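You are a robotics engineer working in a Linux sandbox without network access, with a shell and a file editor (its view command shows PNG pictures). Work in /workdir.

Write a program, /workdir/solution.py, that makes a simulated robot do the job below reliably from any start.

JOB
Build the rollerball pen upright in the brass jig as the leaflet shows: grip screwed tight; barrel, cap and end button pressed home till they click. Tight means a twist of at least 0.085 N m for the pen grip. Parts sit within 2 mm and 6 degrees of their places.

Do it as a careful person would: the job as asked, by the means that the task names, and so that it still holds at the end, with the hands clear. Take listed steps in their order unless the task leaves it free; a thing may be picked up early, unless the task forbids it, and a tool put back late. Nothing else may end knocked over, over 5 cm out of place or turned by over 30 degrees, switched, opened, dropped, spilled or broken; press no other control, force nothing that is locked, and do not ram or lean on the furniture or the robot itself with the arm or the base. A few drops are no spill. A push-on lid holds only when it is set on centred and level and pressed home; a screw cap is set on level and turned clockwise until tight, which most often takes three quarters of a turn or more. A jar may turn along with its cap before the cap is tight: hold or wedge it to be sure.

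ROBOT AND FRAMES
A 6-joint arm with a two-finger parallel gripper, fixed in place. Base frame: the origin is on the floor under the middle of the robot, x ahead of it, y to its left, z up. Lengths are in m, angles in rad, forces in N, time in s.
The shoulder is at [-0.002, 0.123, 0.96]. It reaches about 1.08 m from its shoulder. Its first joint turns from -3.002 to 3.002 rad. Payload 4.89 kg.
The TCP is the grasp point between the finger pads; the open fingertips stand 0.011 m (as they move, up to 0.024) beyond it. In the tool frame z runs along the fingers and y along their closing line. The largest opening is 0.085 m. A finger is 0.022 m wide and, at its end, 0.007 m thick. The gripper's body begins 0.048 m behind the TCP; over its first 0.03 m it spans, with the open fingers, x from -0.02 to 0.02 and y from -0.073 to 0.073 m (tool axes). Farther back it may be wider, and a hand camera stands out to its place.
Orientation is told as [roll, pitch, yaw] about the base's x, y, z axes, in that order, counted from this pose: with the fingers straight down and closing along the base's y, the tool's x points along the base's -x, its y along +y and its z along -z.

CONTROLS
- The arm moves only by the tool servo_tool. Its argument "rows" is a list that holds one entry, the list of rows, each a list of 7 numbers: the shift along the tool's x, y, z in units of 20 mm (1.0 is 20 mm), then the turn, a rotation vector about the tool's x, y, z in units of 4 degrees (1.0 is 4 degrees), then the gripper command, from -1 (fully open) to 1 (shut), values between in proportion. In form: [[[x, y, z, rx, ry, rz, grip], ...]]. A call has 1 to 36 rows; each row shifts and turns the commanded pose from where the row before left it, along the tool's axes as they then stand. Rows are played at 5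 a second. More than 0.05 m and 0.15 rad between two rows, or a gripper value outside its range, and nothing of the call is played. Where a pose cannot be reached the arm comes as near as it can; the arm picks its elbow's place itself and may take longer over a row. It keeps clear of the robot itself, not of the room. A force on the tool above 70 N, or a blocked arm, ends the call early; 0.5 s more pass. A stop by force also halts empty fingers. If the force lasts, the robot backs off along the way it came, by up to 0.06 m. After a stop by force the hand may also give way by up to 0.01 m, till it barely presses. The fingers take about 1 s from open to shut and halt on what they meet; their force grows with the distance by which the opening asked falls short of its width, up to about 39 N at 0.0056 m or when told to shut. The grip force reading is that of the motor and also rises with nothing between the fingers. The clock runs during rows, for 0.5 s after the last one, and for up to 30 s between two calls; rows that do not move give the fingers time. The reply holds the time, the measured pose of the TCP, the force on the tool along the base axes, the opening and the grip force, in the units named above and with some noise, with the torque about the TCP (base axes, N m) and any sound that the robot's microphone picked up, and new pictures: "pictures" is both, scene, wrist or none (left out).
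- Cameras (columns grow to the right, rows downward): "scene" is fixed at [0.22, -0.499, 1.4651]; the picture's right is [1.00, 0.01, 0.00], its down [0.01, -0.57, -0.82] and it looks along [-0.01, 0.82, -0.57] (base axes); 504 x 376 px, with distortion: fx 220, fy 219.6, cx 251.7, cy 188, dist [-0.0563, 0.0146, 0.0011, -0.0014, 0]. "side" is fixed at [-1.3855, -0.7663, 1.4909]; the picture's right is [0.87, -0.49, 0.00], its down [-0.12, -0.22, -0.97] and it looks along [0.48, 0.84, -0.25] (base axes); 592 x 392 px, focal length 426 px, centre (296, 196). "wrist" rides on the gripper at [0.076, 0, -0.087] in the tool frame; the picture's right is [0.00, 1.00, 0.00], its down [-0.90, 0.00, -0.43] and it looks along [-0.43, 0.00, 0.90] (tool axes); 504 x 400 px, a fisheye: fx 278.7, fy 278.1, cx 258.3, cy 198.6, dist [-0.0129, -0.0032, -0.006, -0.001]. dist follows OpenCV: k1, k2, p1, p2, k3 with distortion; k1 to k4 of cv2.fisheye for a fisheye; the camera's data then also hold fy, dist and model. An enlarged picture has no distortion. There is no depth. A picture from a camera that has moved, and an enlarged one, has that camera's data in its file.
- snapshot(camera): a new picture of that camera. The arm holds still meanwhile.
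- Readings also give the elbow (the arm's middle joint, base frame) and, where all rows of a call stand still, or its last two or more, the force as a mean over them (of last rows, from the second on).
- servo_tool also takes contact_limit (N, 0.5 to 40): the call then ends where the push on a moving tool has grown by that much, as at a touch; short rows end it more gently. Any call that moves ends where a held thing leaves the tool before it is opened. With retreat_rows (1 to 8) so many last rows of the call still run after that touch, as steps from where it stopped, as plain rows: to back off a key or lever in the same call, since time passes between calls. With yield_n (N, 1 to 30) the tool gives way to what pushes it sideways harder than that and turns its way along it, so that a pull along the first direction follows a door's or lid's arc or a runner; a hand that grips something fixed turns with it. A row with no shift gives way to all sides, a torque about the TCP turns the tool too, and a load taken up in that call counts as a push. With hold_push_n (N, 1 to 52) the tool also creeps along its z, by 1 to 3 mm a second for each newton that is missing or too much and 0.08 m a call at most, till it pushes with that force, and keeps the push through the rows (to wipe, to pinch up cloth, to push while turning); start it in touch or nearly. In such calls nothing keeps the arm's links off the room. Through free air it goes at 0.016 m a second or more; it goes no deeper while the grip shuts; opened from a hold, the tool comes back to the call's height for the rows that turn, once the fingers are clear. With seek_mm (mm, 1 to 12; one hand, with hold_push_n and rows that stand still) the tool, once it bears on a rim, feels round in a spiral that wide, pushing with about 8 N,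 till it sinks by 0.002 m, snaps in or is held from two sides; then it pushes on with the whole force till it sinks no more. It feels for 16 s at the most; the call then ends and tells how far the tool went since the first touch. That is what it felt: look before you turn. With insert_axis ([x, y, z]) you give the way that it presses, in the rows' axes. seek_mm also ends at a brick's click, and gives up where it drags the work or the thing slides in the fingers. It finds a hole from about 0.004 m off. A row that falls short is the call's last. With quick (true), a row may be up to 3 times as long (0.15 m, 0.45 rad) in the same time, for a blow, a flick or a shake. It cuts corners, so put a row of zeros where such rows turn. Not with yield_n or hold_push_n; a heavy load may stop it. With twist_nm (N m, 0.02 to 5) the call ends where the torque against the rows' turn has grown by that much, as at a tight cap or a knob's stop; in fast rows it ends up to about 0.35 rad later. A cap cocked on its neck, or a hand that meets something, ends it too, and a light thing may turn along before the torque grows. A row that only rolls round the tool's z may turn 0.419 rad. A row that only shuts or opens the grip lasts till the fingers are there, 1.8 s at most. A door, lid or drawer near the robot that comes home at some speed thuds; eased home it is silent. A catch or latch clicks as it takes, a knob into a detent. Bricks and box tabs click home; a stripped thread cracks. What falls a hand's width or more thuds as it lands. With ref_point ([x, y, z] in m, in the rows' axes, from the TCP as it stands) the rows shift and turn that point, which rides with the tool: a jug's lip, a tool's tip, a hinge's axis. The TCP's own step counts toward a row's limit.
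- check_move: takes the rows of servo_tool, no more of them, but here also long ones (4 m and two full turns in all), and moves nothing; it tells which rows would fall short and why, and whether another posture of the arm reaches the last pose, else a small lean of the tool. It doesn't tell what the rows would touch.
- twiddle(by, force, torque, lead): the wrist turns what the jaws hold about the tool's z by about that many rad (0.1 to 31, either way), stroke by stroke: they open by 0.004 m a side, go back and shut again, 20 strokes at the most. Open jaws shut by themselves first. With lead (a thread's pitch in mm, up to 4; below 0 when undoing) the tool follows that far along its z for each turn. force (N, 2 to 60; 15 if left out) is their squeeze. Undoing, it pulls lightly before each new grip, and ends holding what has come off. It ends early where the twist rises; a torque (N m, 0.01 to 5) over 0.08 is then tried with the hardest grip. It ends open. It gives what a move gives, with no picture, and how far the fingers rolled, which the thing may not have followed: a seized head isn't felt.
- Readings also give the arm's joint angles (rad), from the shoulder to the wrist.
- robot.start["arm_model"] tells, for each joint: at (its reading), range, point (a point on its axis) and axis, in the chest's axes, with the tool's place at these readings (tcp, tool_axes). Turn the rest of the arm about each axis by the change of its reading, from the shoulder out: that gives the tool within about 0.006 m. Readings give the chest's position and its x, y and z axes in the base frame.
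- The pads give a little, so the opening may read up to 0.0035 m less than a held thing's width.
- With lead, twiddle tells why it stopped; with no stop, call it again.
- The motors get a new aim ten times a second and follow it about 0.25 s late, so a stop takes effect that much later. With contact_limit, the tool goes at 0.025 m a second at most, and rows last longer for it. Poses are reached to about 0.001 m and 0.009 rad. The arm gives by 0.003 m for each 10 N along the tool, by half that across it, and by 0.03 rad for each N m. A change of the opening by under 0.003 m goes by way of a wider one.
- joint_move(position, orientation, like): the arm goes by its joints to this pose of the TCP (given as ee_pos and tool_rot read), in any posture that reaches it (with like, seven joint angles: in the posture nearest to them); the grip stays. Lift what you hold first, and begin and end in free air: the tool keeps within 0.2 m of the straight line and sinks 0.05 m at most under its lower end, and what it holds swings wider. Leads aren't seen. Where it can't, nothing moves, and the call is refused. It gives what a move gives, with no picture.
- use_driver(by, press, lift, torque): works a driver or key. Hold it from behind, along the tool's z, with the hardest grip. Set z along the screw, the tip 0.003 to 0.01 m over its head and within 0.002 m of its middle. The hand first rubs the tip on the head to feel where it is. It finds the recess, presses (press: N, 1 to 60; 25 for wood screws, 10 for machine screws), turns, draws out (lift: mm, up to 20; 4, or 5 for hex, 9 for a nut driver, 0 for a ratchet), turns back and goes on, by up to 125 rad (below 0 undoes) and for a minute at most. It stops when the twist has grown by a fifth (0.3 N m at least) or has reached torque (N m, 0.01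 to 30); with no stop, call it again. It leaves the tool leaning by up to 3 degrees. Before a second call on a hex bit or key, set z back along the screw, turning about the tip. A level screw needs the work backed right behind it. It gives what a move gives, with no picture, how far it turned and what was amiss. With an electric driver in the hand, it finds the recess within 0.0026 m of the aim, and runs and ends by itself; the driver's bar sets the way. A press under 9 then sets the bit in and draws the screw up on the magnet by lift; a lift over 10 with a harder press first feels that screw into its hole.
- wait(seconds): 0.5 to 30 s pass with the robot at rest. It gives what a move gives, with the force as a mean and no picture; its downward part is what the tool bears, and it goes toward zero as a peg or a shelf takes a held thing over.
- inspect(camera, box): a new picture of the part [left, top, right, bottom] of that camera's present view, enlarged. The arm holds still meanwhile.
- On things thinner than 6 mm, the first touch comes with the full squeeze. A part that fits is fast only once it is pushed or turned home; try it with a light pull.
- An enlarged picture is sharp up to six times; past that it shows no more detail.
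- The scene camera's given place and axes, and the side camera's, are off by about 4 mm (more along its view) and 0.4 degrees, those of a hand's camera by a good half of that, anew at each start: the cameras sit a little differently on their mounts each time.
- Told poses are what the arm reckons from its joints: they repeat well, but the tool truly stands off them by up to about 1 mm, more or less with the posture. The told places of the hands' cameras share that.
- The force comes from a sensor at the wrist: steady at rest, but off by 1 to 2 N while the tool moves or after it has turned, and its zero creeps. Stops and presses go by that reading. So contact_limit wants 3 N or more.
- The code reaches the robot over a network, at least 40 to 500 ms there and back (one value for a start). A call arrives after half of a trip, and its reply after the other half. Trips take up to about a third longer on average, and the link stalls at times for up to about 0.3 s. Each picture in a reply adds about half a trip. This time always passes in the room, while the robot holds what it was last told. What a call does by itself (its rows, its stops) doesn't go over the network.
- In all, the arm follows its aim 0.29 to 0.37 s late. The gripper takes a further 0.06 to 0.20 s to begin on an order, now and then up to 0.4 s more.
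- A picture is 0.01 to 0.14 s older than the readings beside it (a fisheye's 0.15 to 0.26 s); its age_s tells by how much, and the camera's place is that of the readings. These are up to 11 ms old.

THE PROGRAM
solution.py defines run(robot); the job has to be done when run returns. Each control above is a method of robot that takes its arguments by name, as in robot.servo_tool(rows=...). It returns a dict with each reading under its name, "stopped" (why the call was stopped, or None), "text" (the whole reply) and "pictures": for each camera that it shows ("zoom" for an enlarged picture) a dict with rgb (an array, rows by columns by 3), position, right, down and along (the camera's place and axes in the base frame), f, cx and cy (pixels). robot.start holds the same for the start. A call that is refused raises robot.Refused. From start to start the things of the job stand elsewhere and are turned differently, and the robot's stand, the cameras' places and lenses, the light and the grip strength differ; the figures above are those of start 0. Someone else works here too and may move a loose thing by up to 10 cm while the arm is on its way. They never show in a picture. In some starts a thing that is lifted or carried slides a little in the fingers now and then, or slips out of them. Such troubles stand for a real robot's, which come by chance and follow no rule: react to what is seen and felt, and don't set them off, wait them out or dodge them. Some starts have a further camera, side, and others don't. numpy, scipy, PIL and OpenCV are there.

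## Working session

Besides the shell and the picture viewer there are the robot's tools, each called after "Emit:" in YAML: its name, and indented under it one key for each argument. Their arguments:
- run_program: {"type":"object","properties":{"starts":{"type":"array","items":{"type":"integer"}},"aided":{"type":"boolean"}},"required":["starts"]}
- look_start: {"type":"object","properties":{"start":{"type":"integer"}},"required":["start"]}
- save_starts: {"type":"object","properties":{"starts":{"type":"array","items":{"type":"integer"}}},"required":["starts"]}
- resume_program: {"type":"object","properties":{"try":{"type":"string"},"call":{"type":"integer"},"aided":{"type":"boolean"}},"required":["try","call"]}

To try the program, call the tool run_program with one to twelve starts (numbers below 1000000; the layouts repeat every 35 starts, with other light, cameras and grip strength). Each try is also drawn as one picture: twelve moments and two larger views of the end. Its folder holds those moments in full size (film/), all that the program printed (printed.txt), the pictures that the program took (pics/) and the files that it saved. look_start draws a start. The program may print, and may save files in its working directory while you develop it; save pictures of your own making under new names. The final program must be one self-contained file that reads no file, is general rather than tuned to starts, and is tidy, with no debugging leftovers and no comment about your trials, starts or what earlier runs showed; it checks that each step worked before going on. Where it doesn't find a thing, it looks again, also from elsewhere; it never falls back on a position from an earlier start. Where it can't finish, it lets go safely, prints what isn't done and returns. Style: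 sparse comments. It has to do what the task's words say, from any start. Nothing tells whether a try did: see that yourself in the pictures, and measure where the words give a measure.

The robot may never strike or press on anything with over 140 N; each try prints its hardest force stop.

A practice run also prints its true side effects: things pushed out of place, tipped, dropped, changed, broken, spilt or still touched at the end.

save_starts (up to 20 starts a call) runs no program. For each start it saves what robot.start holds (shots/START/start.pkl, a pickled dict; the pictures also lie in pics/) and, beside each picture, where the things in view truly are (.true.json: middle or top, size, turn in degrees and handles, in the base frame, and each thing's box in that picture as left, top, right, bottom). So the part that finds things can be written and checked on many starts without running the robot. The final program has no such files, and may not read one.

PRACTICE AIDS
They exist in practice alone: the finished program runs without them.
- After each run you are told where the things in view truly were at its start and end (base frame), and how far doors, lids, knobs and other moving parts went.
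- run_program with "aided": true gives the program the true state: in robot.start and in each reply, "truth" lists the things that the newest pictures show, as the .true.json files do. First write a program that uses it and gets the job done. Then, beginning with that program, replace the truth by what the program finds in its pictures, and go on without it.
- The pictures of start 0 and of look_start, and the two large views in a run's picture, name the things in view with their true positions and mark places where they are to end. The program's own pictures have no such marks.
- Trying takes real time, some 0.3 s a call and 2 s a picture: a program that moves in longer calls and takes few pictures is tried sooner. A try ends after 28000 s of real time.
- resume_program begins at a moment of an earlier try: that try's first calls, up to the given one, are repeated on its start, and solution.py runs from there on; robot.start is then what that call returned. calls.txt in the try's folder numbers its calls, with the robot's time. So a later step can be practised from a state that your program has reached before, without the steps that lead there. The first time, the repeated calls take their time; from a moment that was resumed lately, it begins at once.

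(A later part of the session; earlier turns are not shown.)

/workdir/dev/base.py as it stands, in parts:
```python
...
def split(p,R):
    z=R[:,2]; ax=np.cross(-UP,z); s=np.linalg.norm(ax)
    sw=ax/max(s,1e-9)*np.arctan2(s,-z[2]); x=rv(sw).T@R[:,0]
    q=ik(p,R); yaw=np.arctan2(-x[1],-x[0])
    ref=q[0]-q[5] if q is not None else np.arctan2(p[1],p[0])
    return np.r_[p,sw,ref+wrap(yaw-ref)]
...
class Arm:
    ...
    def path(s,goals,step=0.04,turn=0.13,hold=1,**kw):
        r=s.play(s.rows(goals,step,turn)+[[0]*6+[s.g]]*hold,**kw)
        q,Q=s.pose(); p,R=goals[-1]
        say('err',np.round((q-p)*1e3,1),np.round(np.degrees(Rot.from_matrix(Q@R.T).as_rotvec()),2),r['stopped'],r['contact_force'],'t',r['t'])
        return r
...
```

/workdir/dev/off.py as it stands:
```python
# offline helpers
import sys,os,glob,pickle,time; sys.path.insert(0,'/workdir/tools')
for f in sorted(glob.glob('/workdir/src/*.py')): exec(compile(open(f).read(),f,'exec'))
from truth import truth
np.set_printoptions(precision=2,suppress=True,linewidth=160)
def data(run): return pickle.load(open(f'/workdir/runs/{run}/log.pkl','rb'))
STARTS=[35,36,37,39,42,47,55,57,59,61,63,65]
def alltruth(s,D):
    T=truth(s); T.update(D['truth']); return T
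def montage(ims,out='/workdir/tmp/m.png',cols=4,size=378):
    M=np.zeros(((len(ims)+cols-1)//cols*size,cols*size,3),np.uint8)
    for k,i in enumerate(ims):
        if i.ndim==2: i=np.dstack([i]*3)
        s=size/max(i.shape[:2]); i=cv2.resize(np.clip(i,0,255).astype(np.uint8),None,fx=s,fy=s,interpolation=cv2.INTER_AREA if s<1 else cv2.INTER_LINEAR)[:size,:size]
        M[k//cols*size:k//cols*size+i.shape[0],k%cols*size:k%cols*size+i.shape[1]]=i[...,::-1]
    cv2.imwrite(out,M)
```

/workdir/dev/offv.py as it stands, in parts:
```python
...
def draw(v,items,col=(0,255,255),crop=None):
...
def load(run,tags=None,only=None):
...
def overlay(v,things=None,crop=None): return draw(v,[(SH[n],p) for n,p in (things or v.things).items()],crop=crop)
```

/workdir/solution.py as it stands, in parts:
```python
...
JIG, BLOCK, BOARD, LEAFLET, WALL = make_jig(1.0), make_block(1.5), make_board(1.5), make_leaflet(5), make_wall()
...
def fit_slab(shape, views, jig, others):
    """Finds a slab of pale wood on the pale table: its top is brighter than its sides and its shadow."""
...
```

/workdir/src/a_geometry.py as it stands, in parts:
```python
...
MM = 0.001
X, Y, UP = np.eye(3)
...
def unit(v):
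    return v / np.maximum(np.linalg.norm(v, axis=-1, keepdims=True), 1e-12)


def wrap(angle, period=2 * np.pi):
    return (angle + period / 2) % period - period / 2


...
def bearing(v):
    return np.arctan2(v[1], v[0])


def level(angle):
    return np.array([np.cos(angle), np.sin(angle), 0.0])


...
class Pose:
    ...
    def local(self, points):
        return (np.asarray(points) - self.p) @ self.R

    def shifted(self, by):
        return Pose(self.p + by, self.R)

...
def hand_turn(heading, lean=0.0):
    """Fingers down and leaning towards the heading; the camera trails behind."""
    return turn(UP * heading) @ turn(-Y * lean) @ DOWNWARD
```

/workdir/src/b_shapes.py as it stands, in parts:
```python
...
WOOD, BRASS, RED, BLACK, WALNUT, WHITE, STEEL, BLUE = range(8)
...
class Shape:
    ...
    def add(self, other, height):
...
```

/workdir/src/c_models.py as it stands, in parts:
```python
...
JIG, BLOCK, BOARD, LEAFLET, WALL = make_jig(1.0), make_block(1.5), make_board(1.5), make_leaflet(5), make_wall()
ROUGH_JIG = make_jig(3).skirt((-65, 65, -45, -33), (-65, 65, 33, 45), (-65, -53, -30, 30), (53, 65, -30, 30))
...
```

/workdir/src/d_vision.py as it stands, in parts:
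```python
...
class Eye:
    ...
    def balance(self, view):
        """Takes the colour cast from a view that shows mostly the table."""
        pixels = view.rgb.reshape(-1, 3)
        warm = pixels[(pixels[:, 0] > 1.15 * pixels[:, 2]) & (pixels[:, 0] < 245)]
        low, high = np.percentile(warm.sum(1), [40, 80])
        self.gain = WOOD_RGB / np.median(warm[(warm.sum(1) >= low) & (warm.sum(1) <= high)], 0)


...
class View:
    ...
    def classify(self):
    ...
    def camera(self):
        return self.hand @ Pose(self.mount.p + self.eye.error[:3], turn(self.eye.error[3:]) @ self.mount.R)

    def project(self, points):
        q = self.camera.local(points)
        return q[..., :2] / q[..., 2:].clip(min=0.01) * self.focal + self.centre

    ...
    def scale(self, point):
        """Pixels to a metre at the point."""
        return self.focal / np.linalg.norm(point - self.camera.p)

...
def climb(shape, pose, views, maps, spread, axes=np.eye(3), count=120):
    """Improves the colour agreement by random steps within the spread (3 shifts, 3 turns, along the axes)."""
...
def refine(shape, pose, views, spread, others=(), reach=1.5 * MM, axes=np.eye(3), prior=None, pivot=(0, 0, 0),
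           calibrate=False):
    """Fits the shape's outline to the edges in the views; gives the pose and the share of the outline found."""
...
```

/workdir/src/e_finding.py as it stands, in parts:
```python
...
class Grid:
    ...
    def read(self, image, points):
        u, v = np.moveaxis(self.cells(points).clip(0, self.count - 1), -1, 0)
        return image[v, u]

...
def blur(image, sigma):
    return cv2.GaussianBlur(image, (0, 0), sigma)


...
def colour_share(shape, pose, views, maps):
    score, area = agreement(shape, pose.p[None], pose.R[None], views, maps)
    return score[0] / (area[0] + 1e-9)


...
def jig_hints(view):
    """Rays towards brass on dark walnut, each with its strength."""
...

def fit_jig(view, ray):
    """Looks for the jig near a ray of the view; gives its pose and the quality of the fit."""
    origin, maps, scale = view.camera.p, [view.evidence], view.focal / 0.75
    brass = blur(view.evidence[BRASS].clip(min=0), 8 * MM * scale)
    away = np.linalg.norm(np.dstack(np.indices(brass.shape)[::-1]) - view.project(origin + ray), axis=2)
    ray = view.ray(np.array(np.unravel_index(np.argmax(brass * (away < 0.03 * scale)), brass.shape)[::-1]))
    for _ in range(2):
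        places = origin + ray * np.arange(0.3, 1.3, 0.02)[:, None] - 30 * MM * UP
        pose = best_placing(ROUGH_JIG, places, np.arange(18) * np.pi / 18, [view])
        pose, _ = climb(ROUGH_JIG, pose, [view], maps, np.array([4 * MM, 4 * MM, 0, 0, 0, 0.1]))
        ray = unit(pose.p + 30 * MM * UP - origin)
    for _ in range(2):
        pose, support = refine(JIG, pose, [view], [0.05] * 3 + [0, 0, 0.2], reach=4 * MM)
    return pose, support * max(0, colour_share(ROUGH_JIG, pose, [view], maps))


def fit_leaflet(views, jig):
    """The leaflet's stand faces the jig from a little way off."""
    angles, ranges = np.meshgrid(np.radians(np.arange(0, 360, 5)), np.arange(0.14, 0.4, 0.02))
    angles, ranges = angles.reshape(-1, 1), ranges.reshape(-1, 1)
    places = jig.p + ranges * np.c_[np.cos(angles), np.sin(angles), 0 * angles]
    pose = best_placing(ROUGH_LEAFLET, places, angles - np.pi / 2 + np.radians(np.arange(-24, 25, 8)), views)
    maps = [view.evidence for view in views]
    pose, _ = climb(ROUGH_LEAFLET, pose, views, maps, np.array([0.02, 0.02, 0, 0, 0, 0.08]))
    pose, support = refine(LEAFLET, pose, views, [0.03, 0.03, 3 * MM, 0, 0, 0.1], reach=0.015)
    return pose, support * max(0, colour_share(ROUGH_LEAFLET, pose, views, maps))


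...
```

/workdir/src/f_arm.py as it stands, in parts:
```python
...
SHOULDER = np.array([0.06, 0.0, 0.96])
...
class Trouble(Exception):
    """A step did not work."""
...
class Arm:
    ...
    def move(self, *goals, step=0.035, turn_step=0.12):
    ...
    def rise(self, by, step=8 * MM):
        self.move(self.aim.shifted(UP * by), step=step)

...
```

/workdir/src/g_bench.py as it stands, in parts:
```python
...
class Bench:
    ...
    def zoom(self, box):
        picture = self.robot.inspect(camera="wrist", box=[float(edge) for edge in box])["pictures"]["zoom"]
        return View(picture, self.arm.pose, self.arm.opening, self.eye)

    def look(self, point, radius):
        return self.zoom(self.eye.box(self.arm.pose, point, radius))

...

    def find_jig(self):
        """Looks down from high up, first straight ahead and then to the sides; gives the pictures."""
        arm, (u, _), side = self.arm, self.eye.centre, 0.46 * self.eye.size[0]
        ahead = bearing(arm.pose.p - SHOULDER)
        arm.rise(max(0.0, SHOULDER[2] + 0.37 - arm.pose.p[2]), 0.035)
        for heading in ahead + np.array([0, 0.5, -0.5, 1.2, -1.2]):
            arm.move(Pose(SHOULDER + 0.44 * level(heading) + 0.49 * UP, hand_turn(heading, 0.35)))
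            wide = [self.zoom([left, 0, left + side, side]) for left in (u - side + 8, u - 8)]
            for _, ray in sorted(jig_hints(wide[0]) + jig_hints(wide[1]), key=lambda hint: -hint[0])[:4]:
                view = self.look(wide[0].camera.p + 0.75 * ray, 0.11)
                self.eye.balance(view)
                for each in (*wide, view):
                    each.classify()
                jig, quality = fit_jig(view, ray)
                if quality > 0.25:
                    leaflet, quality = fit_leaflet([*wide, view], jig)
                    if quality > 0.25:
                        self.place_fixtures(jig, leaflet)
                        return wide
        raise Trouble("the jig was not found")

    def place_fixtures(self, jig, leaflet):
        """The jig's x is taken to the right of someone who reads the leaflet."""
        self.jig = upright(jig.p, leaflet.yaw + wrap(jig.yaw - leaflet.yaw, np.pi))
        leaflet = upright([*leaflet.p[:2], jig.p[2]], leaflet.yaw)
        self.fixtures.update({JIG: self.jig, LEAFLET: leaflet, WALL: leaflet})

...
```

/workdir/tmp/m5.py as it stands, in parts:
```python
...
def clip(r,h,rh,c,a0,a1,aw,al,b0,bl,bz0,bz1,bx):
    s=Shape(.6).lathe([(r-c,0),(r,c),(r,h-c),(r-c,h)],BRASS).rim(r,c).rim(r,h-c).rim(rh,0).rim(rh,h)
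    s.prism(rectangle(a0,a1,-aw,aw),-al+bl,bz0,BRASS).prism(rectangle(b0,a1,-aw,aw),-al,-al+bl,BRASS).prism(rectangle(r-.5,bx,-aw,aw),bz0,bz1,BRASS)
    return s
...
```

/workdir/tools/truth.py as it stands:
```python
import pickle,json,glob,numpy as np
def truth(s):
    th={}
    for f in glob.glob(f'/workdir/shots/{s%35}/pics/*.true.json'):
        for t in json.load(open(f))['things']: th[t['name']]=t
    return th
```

Emit:
run_program:
  starts: [70,72,82,90,92,96,98,100]

```text
start 70: the program ran to its end; ended at 82 s after 37 calls; force stops 0; side effects: none; picture: runs/024_start70/film.png
truly, at the start (base frame, m): ink refill middle [0.136, 0.838, 0.967], turned -68.0 degrees; pocket clip middle [0.272, 0.606, 0.926], turned 84.0 degrees; pen barrel middle [0.092, 0.949, 0.955], turned -68.0 degrees; pen grip middle [0.256, 0.827, 0.927], turned -74.0 degrees; pen cap middle [0.126, 0.695, 0.928], turned 4.0 degrees; end button middle [0.335, 0.588, 0.907], turned 104.0 degrees
truly, at the end (base frame, m): ink refill middle [0.136, 0.838, 0.967], turned -68.0 degrees; pocket clip middle [0.272, 0.606, 0.926], turned 84.0 degrees; pen barrel middle [0.092, 0.949, 0.955], turned -68.0 degrees; pen grip middle [0.256, 0.827, 0.927], turned -74.0 degrees; pen cap middle [0.126, 0.695, 0.928], turned 4.0 degrees; end button middle [0.335, 0.588, 0.907], turned 104.0 degrees; peg board middle [0.244, 0.608, 0.934], turned -89.0 degrees
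truly, parts that move: top drawer slides from 0 (shut) to 475 (open) mm: 0 at the start, 0 to 0 on the way, 0 at the end
jig [240.4 794.1 897.6] cal [ 1.9 -2.3 -1.8 -7.1  2.5 -4. ] 19

start 72: the program crashed; ended at 42 s after 24 calls; force stops 0; side effects: none; picture: runs/024_start72/film.png
truly, at the start (base frame, m): ink refill middle [0.798, 0.45, 0.967], turned -144.0 degrees; pocket clip middle [0.683, 0.231, 0.914], turned 63.0 degrees; pen barrel middle [0.894, 0.521, 0.955], turned -144.0 degrees; pen grip middle [0.722, 0.24, 0.915], turned 36.0 degrees; pen cap middle [0.602, 0.258, 0.928], turned 1.0 degrees; peg board middle [0.624, 0.159, 0.934], turned -140.0 degrees
truly, at the end (base frame, m): ink refill middle [0.798, 0.45, 0.967], turned -144.0 degrees; pocket clip middle [0.683, 0.231, 0.914], turned 63.0 degrees; pen barrel middle [0.894, 0.521, 0.955], turned -144.0 degrees; pen grip middle [0.722, 0.24, 0.915], turned 36.0 degrees; pen cap middle [0.602, 0.258, 0.928], turned 1.0 degrees; end button middle [0.716, 0.16, 0.925], turned -49.0 degrees; peg board middle [0.624, 0.159, 0.934], turned -140.0 degrees; leaflet middle [0.906, 0.139, 1.033], turned -133.0 degrees; top drawer middle [0.76, 0.3, 0.779], slid to 0.0 (shut 0.0, open 0.475); pen parts block middle [0.846, 0.486, 0.922], turned -144.0 degrees; second drawer middle [0.76, 0.3, 0.635], slid to 0.0 (shut 0.0, open 0.475)
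truly, parts that move: top drawer slides from 0 (shut) to 475 (open) mm: 0 at the start, 0 to 0 on the way, 0 at the end; second drawer slides from 0 (shut) to 475 (open) mm: 0 at the start, 0 to 0 on the way, 0 at the end
Traceback (most recent call last):
  File "solution.py", line 1058, in run
    b.survey(); print('jig', (b.jig.p*1e3).round(1), 'cal', (b.eye.error*1e3).round(1), len(LOG['log']))
    ~~~~~~~~^^
  File "solution.py", line 1030, in survey
    self.calibrate()
    ~~~~~~~~~~~~~~^^
  File "solution.py", line 1022, in calibrate
    raise Trouble("the jig could not be measured")
<run_path>.Trouble: the jig could not be measured

start 82: the program ran to its end; ended at 78 s after 37 calls; force stops 0; side effects: none; picture: runs/024_start82/film.png
truly, at the start (base frame, m): ink refill middle [0.658, 0.422, 0.967], turned -157.0 degrees; trim ring middle [0.713, 0.446, 0.94], turned -157.0 degrees; pocket clip middle [0.553, 0.184, 0.925], turned -60.0 degrees; pen barrel middle [0.768, 0.47, 0.955], turned -157.0 degrees; pen grip middle [0.588, 0.453, 0.915], turned 166.0 degrees; pen cap middle [0.516, 0.227, 0.946], turned 12.0 degrees; end button middle [0.456, 0.122, 0.907], turned -145.0 degrees; peg board middle [0.546, 0.194, 0.934], turned -123.0 degrees; leaflet middle [0.823, 0.165, 1.033], turned -137.0 degrees
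truly, at the end (base frame, m): ink refill middle [0.658, 0.422, 0.967], turned -157.0 degrees; trim ring middle [0.713, 0.446, 0.94], turned -157.0 degrees; pocket clip middle [0.553, 0.184, 0.925], turned -60.0 degrees; pen barrel middle [0.768, 0.47, 0.955], turned -157.0 degrees; pen grip middle [0.588, 0.453, 0.915], turned 166.0 degrees; pen cap middle [0.516, 0.227, 0.946], turned 12.0 degrees; end button middle [0.456, 0.122, 0.907], turned -145.0 degrees; peg board middle [0.546, 0.194, 0.934], turned -123.0 degrees; leaflet middle [0.823, 0.165, 1.033], turned -137.0 degrees
truly, parts that move: top drawer slides from 0 (shut) to 475 (open) mm: 0 at the start, 0 to 0 on the way, 0 at the end
jig [661.7 322.4 899.1] cal [ 0.8  2.7  2.4 10.9 -2.4  6.6] 19

start 90: the program ran to its end; ended at 101 s after 51 calls; force stops 0; side effects: none; picture: runs/024_start90/film.png
truly, at the start (base frame, m): ink refill middle [0.76, 0.323, 0.967], turned -133.0 degrees; pocket clip middle [0.527, 0.119, 0.925], turned -135.0 degrees; pen barrel middle [0.841, 0.411, 0.955], turned -133.0 degrees; pen grip middle [0.702, 0.056, 0.915], turned 162.0 degrees; pen cap middle [0.599, 0.237, 0.928], turned 135.0 degrees; end button middle [0.51, 0.239, 0.908], turned -137.0 degrees
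truly, at the end (base frame, m): ink refill middle [0.76, 0.323, 0.967], turned -133.0 degrees; pocket clip middle [0.527, 0.119, 0.925], turned -135.0 degrees; pen barrel middle [0.841, 0.411, 0.955], turned -133.0 degrees; pen grip middle [0.702, 0.056, 0.915], turned 162.0 degrees; pen cap middle [0.599, 0.237, 0.928], turned 135.0 degrees; end button middle [0.51, 0.239, 0.908], turned -137.0 degrees; peg board middle [0.518, 0.129, 0.934], turned -130.0 degrees
truly, parts that move: top drawer slides from 0 (shut) to 475 (open) mm: 0 at the start, 0 to 0 on the way, 0 at the end; second drawer slides from 0 (shut) to 475 (open) mm: 0 at the start, 0 to 0 on the way, 0 at the end
jig [731.7 181.4 899.2] cal [-0.3 -1.6 -1.1  3.6 -7.1  3.5] 31

start 92: the program ran to its end; ended at 87 s after 37 calls; force stops 0; side effects: none; picture: runs/024_start92/film.png
truly, at the start (base frame, m): ink refill middle [0.677, 0.508, 0.967], turned -139.0 degrees; trim ring middle [0.722, 0.547, 0.94], turned -139.0 degrees; pocket clip middle [0.72, 0.215, 0.907], turned -21.0 degrees; pen barrel middle [0.767, 0.586, 0.955], turned -139.0 degrees; pen grip middle [0.673, 0.354, 0.915], turned 141.0 degrees; pen cap middle [0.872, 0.376, 0.928], turned 149.0 degrees; end button middle [0.737, 0.419, 0.907], turned 36.0 degrees
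truly, at the end (base frame, m): ink refill middle [0.677, 0.508, 0.967], turned -139.0 degrees; pocket clip middle [0.72, 0.215, 0.907], turned -21.0 degrees; pen barrel middle [0.767, 0.586, 0.955], turned -139.0 degrees; pen grip middle [0.673, 0.354, 0.915], turned 141.0 degrees; pen cap middle [0.872, 0.376, 0.928], turned 149.0 degrees; end button middle [0.737, 0.419, 0.907], turned 36.0 degrees; peg board middle [0.634, 0.251, 0.934], turned -135.0 degrees
truly, parts that move: top drawer slides from 0 (shut) to 475 (open) mm: 0 at the start, 0 to 0 on the way, 0 at the end
jig [767.5 356.1 899.6] cal [ 5.5  1.2 -5.7 -1.8 -4.8  0.2] 19

start 96: the program ran to its end; ended at 89 s after 37 calls; force stops 0; side effects: none; picture: runs/024_start96/film.png
truly, at the start (base frame, m): ink refill middle [0.659, 0.425, 0.967], turned -170.0 degrees; pocket clip middle [0.517, 0.177, 0.925], turned 72.0 degrees; pen barrel middle [0.777, 0.445, 0.955], turned -170.0 degrees; pen grip middle [0.678, 0.217, 0.915], turned -107.0 degrees; pen cap middle [0.485, 0.028, 0.909], turned 22.0 degrees; end button middle [0.392, 0.207, 0.907], turned 52.0 degrees; peg board middle [0.497, 0.16, 0.934], turned -137.0 degrees
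truly, at the end (base frame, m): ink refill middle [0.659, 0.425, 0.967], turned -170.0 degrees; trim ring middle [0.718, 0.435, 0.94], turned -170.0 degrees; pocket clip middle [0.517, 0.177, 0.925], turned 72.0 degrees; pen barrel middle [0.777, 0.445, 0.955], turned -170.0 degrees; pen grip middle [0.678, 0.217, 0.915], turned -107.0 degrees; pen cap middle [0.485, 0.028, 0.909], turned 22.0 degrees; end button middle [0.392, 0.207, 0.907], turned 52.0 degrees; peg board middle [0.497, 0.16, 0.934], turned -137.0 degrees
truly, parts that move: top drawer slides from 0 (shut) to 475 (open) mm: 0 at the start, 0 to 0 on the way, 0 at the end
jig [625.6 286.9 900.5] cal [ 1.2  1.1 -1.1 -0.5 -5.1  0.3] 19

start 98: the program ran to its end; ended at 88 s after 37 calls; force stops 0; side effects: none; picture: runs/024_start98/film.png
truly, at the start (base frame, m): pocket clip middle [0.581, -0.174, 0.925], turned 56.0 degrees; pen barrel middle [0.976, -0.201, 0.955], turned -146.0 degrees; pen grip middle [0.754, -0.215, 0.927], turned -110.0 degrees; pen cap middle [0.773, -0.138, 0.928], turned -94.0 degrees; end button middle [0.605, -0.118, 0.925], turned -56.0 degrees; leaflet middle [0.698, -0.452, 1.033], turned -179.0 degrees
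truly, at the end (base frame, m): ink refill middle [0.876, -0.267, 0.967], turned -146.0 degrees; pocket clip middle [0.581, -0.174, 0.925], turned 56.0 degrees; pen barrel middle [0.976, -0.201, 0.955], turned -146.0 degrees; pen grip middle [0.754, -0.215, 0.927], turned -110.0 degrees; pen cap middle [0.773, -0.138, 0.928], turned -94.0 degrees; end button middle [0.605, -0.118, 0.925], turned -56.0 degrees; leaflet middle [0.698, -0.452, 1.033], turned -179.0 degrees; peg board middle [0.608, -0.153, 0.934], turned -162.0 degrees
truly, parts that move: top drawer slides from 0 (shut) to 475 (open) mm: 0 at the start, 0 to 0 on the way, 0 at the end
jig [ 744.5 -239.8  899.7] cal [ 1.6 -1.1  0.5 -2.7 -5.8  3.5] 19

start 100: the program ran to its end; ended at 78 s after 37 calls; force stops 0; side effects: none; picture: runs/024_start100/film.png
truly, at the start (base frame, m): ink refill middle [0.711, 0.397, 0.967], turned -169.0 degrees; pocket clip middle [0.553, 0.202, 0.925], turned 20.0 degrees; pen barrel middle [0.829, 0.42, 0.955], turned -169.0 degrees; pen grip middle [0.672, 0.208, 0.907], turned 110.0 degrees; pen cap middle [0.488, 0.141, 0.946], turned 25.0 degrees; end button middle [0.586, 0.164, 0.925], turned 103.0 degrees; peg board middle [0.573, 0.163, 0.934], turned -165.0 degrees
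truly, at the end (base frame, m): ink refill middle [0.711, 0.397, 0.967], turned -169.0 degrees; trim ring middle [0.77, 0.408, 0.94], turned -169.0 degrees; pocket clip middle [0.553, 0.202, 0.925], turned 20.0 degrees; pen barrel middle [0.829, 0.42, 0.955], turned -169.0 degrees; pen grip middle [0.672, 0.208, 0.907], turned 110.0 degrees; pen cap middle [0.488, 0.141, 0.946], turned 25.0 degrees; end button middle [0.586, 0.164, 0.925], turned 103.0 degrees; peg board middle [0.573, 0.163, 0.934], turned -165.0 degrees; leaflet middle [0.923, 0.142, 1.033], turned -135.0 degrees
truly, parts that move: top drawer slides from 0 (shut) to 475 (open) mm: 0 at the start, 0 to 0 on the way, 0 at the end
jig [731.  249.6 899.7] cal [ 5.1  3.  -5.5 -2.2 -2.4  0.4] 19
```

```bash
cd /workdir; cat > tmp/f3.py <<'E'
exec(open('dev/off.py').read()); exec(open('dev/offv.py').read())
ims=[]
for run,ks in (('024_start72',range(2,7)),('024_start90',(2,3,4,8,9))):
    V,D=load(run,['find_jig']); print(len(V))
    for k in ks:
        if k>=len(V): continue
        v=V[k]; v.eye.error=np.zeros(6); v.eye.balance(v); v.classify(); p,q=fit_jig(v,v.camera.axis); print(run,k,q,p.p); ims.append(overlay(v,dict(jig=p)))
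montage(ims,cols=5,size=300)
E
python tmp/f3.py
```

```text
9
024_start72 2 0.0 [0.97 0.04 0.5 ]
024_start72 3 0.0 [ 0.92 -0.38  0.56]
024_start72 4 0.0030581774601934546 [0.65 0.08 0.9 ]
024_start72 5 0.0 [ 0.98 -0.22  0.55]
024_start72 6 0.0 [0.57 0.07 0.96]
15
024_start90 2 0.0 [ 0.84 -0.36  0.59]
024_start90 3 0.0 [ 0.84 -0.36  0.59]
024_start90 4 0.0 [0.08 0.5  1.18]
024_start90 8 0.0024490668915080767 [-0.07  0.71  1.12]
024_start90 9 0.0 [0.88 0.06 0.61]
```

View /workdir/tmp/m.png

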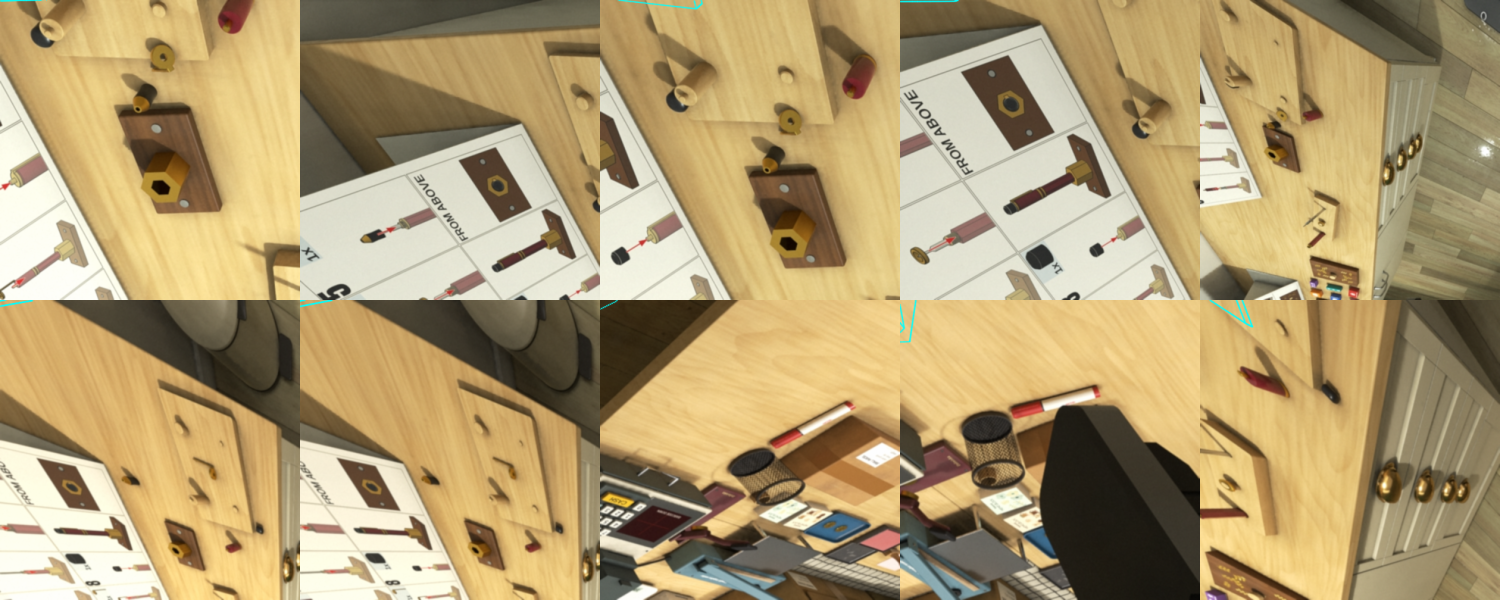

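```bash
cd /workdir; python - <<'E'
s=open('src/d_vision.py').read()
s=s.replace("return self.focal / np.linalg.norm(point - self.camera.p)","return self.focal / max(0.05, self.camera.local(point)[2])")
open('src/d_vision.py','w').write(s)
E
cat > tmp/f3.py <<'E'
exec(open('dev/off.py').read()); exec(open('dev/offv.py').read())
ims=[]
_bp=best_placing
def best_placing(*a):
    p=_bp(*a); ims.append(overlay(a[3][0],dict(jig=p),crop=(a[3][0].camera.p+ray*.7,.09))); return p
for run in ('024_start72','024_start90'):
    V,D=load(run,['find_jig']); V[0].eye.error=np.zeros(6); V[0].eye.gain=np.ones(3); [v.classify() for v in V]
    H=sorted(jig_hints(V[0]) + jig_hints(V[1]), key=lambda hint: -hint[0]); ray=H[0][1]; print([round(float(h[0]),2) for h in H])
    v=V[2]; v.eye.balance(v); v.classify(); p,q=fit_jig(v,ray); print(run,q,p.p,v.centre,v.focal); ims.append(overlay(v,dict(jig=p),crop=(v.camera.p+ray*.7,.09)))
    v.rgb=np.dstack([v.evidence[WALNUT],v.evidence[BRASS],v.evidence[WOOD]])*127+127; ims.append(draw(v,[],crop=(v.camera.p+ray*.7,.09)))
montage(ims,cols=4,size=300)
E
python tmp/f3.py
```

```text
[0.26, 0.18, 0.13, 0.13, 0.12, 0.11, 0.11, 0.11]
024_start72 0.23839273693136145 [0.81 0.29 0.85] [793.1 585.2] 1300.3
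[0.2, 0.16, 0.16, 0.16, 0.14, 0.13, 0.13, 0.12]
024_start90 0.21497106690804432 [0.78 0.17 0.85] [632.2 632.2] 294.9
```

View /workdir/tmp/m.png

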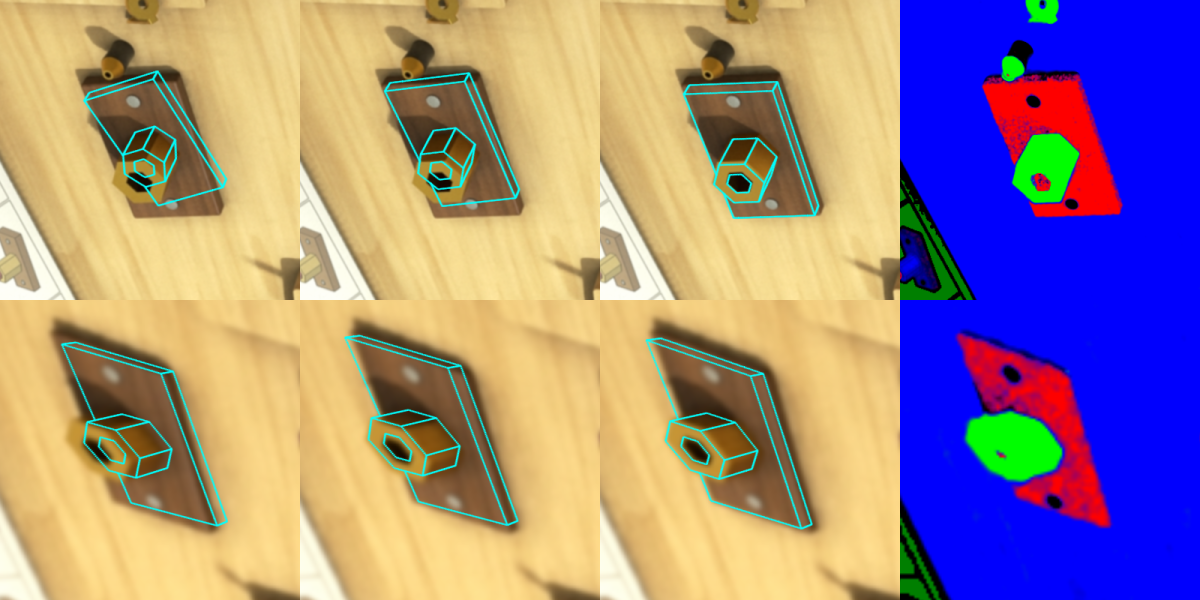

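```bash
cd /workdir; python - <<'E'
s=open('src/e_finding.py').read()
a=s.index("def fit_jig"); b=s.index("def fit_leaflet")
s=s[:a]+'''def guess_jig(view, ray):
    """A rough pose for a jig near a ray of the view."""
    origin, scale = view.camera.p, view.focal / 0.75
    brass = blur(view.evidence[BRASS].clip(min=0), 8 * MM * scale)
    away = np.linalg.norm(np.dstack(np.indices(brass.shape)[::-1]) - view.project(origin + ray), axis=2)
    ray = view.ray(np.array(np.unravel_index(np.argmax(brass * (away < 0.03 * scale)), brass.shape)[::-1]))
    for _ in range(2):
        places = origin + ray * np.arange(0.4, 1.2, 0.02)[:, None] - 30 * MM * UP
        pose = best_placing(ROUGH_JIG, places, np.arange(18) * np.pi / 18, [view])
        pose, _ = climb(ROUGH_JIG, pose, [view], [view.evidence], np.array([4 * MM, 4 * MM, 0, 0, 0, 0.1]))
        ray = unit(pose.p + 30 * MM * UP - origin)
    return pose


def fit_jig(views, guess):
    """Fits the jig from several distances along the first view's line of sight; gives pose and quality."""
    sight, fits = guess.p + 25 * MM * UP - views[0].camera.p, []
    for nearer in np.arange(-0.08, 0.25, 0.04):
        pose = guess.shifted(-nearer * sight)
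        for reach in (6 * MM, 3 * MM):
            pose, support = refine(JIG, pose, views, [0.05] * 3 + [0, 0, 0.2], reach=reach)
        fits.append((pose, support * max(0, colour_share(JIG, pose, views, [view.evidence for view in views]))))
    return max(fits, key=lambda fit: fit[1])


'''+s[b:]
s=s.replace("""    pose, support = refine(LEAFLET, pose, views, [0.03, 0.03, 3 * MM, 0, 0, 0.1], reach=0.015)
""","""    for reach in (0.03, 0.01):
        pose, support = refine(LEAFLET, pose, views, [0.03, 0.03, 3 * MM, 0, 0, 0.1], reach=reach)
""")
open('src/e_finding.py','w').write(s)
s=open('src/g_bench.py').read()
a=s.index("    def find_jig"); b=s.index("    def place_fixtures")
s=s[:a]+'''    def perch(self, azimuth, towards=None):
        """Takes the camera to a place high over the table's near end."""
        place = SHOULDER + 0.34 * level(azimuth) + 0.545 * UP
        R = hand_turn(azimuth if towards is None else bearing(towards - place), 0.35)
        self.arm.move(Pose(place - R @ self.eye.mount.p, R))

    def confirm_jig(self, azimuth, wide, ray):
        """Looks at a likely spot from two places; tells whether the jig and its leaflet are there."""
        spot = wide[0].camera.p + 0.75 * ray
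        self.perch(azimuth, spot)
        views = [self.look(spot, 0.11)]
        self.eye.balance(views[0])
        for view in (*wide, *views):
            view.classify()
        jig, quality = fit_jig(views, guess_jig(views[0], ray))
        if quality < 0.15:
            return False
        self.perch(azimuth + np.copysign(0.45, wrap(bearing(jig.p - SHOULDER) - azimuth)), jig.p)
        views.append(self.look(jig.p, 0.11))
        jig, quality = fit_jig(views, jig)
        leaflet, leaflet_quality = fit_leaflet([*wide, *views, self.look(jig.p, 0.33)], jig)
        self.place_fixtures(jig, leaflet)
        return quality > 0.3 and leaflet_quality > 0.25

    def find_jig(self):
        """Looks down from high up, first straight ahead and then to the sides; gives the wide pictures."""
        arm, (u, _), side = self.arm, self.eye.centre, 0.46 * self.eye.size[0]
        arm.rise(max(0.0, SHOULDER[2] + 0.37 - arm.pose.p[2]), 0.035)
        for azimuth in bearing(arm.pose.p - SHOULDER) + np.array([0, -0.5, 0.5, -1.1, 1.1]):
            self.perch(azimuth)
            wide = [self.zoom([left, 0, left + side, side]) for left in (u - side + 8, u - 8)]
            for _, ray in sorted(jig_hints(wide[0]) + jig_hints(wide[1]), key=lambda hint: -hint[0])[:4]:
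                with contextlib.suppress(Trouble):
                    if self.confirm_jig(azimuth, wide, ray):
                        return wide
        raise Trouble("the jig was not found")

'''+s[b:]
open('src/g_bench.py','w').write(s)
E
cat > tmp/f3.py <<'E'
exec(open('dev/off.py').read()); exec(open('dev/offv.py').read())
for run in sorted(glob.glob('runs/024*')):
    V,D=load(run[5:],['find_jig']); V[0].eye.error=np.zeros(6); V[0].eye.gain=np.ones(3); [v.classify() for v in V]
    H=sorted(jig_hints(V[0]) + jig_hints(V[1]), key=lambda hint: -hint[0]); o=[]
    for k in range(min(4,len(V)-2)):
        v=V[2+k]; v.eye.balance(v); v.classify(); t=time.time(); p,q=fit_jig([v],guess_jig(v,H[k][1])); o.append('%.2f z%.0f'%(q,p.p[2]*1e3))
    print(run,o,time.time()-t)
for s in STARTS:
    V=views(f'022_start{s}',None); H=sorted(jig_hints(V[0]) + jig_hints(V[1]), key=lambda hint: -hint[0]); v=V[2]; v.eye.balance(v); v.classify(); p,q=fit_jig([v],guess_jig(v,H[0][1])); print(s,'%.2f z%.0f'%(q,p.p[2]*1e3),end='; ')
E
python tmp/f3.py
```

```text
runs/024_start100 ['0.49 z889'] 1.1020398139953613
runs/024_start70 ['0.30 z895'] 0.8989748954772949
runs/024_start72 ['0.35 z896', '0.00 z536', '0.00 z840', '0.00 z1104'] 1.1031460762023926
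runs/024_start82 ['0.30 z896'] 0.8585810661315918
runs/024_start90 ['0.13 z845', '0.00 z1181', '0.00 z1150', '0.00 z705'] 0.26050257682800293
runs/024_start92 ['0.37 z892'] 0.7680904865264893
runs/024_start96 ['0.36 z892'] 1.0626842975616455
runs/024_start98 ['0.22 z896'] 0.9262666702270508
35 0.32 z894; 36 0.46 z892; 37 0.46 z892; 39 0.21 z897; 42 0.29 z896; 47 0.49 z888; 55 0.41 z892; 57 0.41 z889; 59 0.46 z890; 61 0.43 z890; 63 0.29 z894; 65 0.38 z893; 
```

```bash
cd /workdir; sed -i 's/if quality < 0.15:/if quality < 0.08:/; s/return quality > 0.3 and leaflet_quality > 0.25/return quality > 0.16 and leaflet_quality > 0.25/' src/g_bench.py
cat > tmp/f4.py <<'E'
exec(open('dev/off.py').read()); exec(open('dev/offv.py').read())
out={}
for s in (70,82,90,92,96,98,100):
    V,D=load(f'024_start{s}',['scan']); T=truth(s); th=V[-1].things; jig,leaf=th['jig'],th['leaflet']; t=time.time()
    l0=leaf; leaf,ql=refine(LEAFLET,leaf,V,[.03,.03,0,0,0,.1],reach=.015)
    O=[(JIG,jig),(LEAFLET,leaf),(WALL,leaf)]
    b,qb=fit_slab(BOARD,V,jig,O); k,qk=fit_slab(BLOCK,V,jig,O+[(BOARD,b)])
    e=lambda p,n:(((p.p-T[n]['centre'])[:2]*1e3).round(1),np.degrees(wrap(p.yaw-np.radians(T[n]['yaw']))).round(1)) if n in T else None
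    print(s,'leaf %.2f'%ql,((l0.p-leaf.p)[:2]*1e3).round(),e(leaf,'leaflet'),'board %.2f'%qb,e(b,'peg board'),'block %.2f'%qk,e(k,'trim ring'),'t %.1f'%(time.time()-t))
    out[s]={n:(p.p,p.R) for n,p in dict(jig=jig,leaf=leaf,board=b,block=k).items()}
pickle.dump(out,open('tmp/fix2.pkl','wb'))
E
python tmp/f4.py
```

```text
70 leaf 0.54 [ 1. -2.] None board 0.30 None block 0.19 None t 7.3
82 leaf 0.46 [-7.  4.] None board 0.41 (array([ 0.7, -0.9]), np.float64(-0.4)) block 0.24 None t 7.6
90 leaf 0.33 [-3. -0.] None board 0.42 (array([0. , 1.6]), np.float64(0.1)) block 0.15 None t 7.4
92 leaf 0.46 [ 3. -3.] (array([ 4.4, -1.7]), np.float64(0.2)) board 0.48 (array([ 0.9, -1.8]), np.float64(0.1)) block 0.23 (array([ 0.4, -0.9]), np.float64(0.3)) t 7.4
96 leaf 0.54 [17.  2.] None board 0.47 (array([-0.2, -0. ]), np.float64(-0.5)) block 0.09 None t 7.3
98 leaf 0.24 [1. 0.] (array([0.1, 0.2]), np.float64(0.2)) board 0.43 (array([-0.4,  1.1]), np.float64(-0.0)) block 0.19 None t 7.4
100 leaf 0.38 [ 9. -2.] None board 0.30 (array([-1.4, -1.9]), np.float64(-0.4)) block 0.03 (array([-145.8, -432.3]), np.float64(-57.8)) t 7.0
```

```bash
cd /workdir; cat > tools/truth.py <<'E'
import pickle,json,glob,os,numpy as np
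def truth(s):
    th={}; f='/workdir/tmp/truth.pkl'
    if os.path.exists(f): th.update(pickle.load(open(f,'rb')).get(s%35,{}))
    for f in glob.glob(f'/workdir/shots/{s%35}/pics/*.true.json'):
        for t in json.load(open(f))['things']: th[t['name']]=t
    if 'trim ring' not in th and 'ink refill' in th and 'pen barrel' in th:
        a,b=th['ink refill'],th['pen barrel']; th['trim ring']=dict(a,centre=[*(np.add(a['centre'],b['centre'])[:2]/2),.94])
    return th
if __name__=='__main__':
    out={}
    for f in glob.glob('/workdir/runs/02[23]*/log.pkl'):
        s=int(f.split('start')[1].split('/')[0]); out.setdefault(s%35,{}).update(pickle.load(open(f,'rb'))['truth'])
    pickle.dump(out,open('/workdir/tmp/truth.pkl','wb'))
E
python tools/truth.py; cat > tmp/f5.py <<'E'
exec(open('dev/off.py').read()); exec(open('dev/offv.py').read())
V,D=load('024_start100',['scan']); F=pickle.load(open('tmp/fix2.pkl','rb'))[100]; jig=Pose(*F['jig'])
for v in V: print((jig.local(v.camera.p)*1e3).round(),end=' ')
montage([overlay(v,dict(jig=jig,board=Pose(*F['board']),block=Pose(*F['block']))) for v in V],cols=5,size=320)
E
python tmp/f5.py
```

```text
[-158. -150.  450.] [ 19. 126. 366.] [ 57. -51. 429.] [ -21. -325.  429.] [  50. -195.  429.] [146. 141. 428.] [266.  -9. 428.] [ 118. -351.  429.] [ 187. -214.  428.] [276. 130. 449.] 
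```

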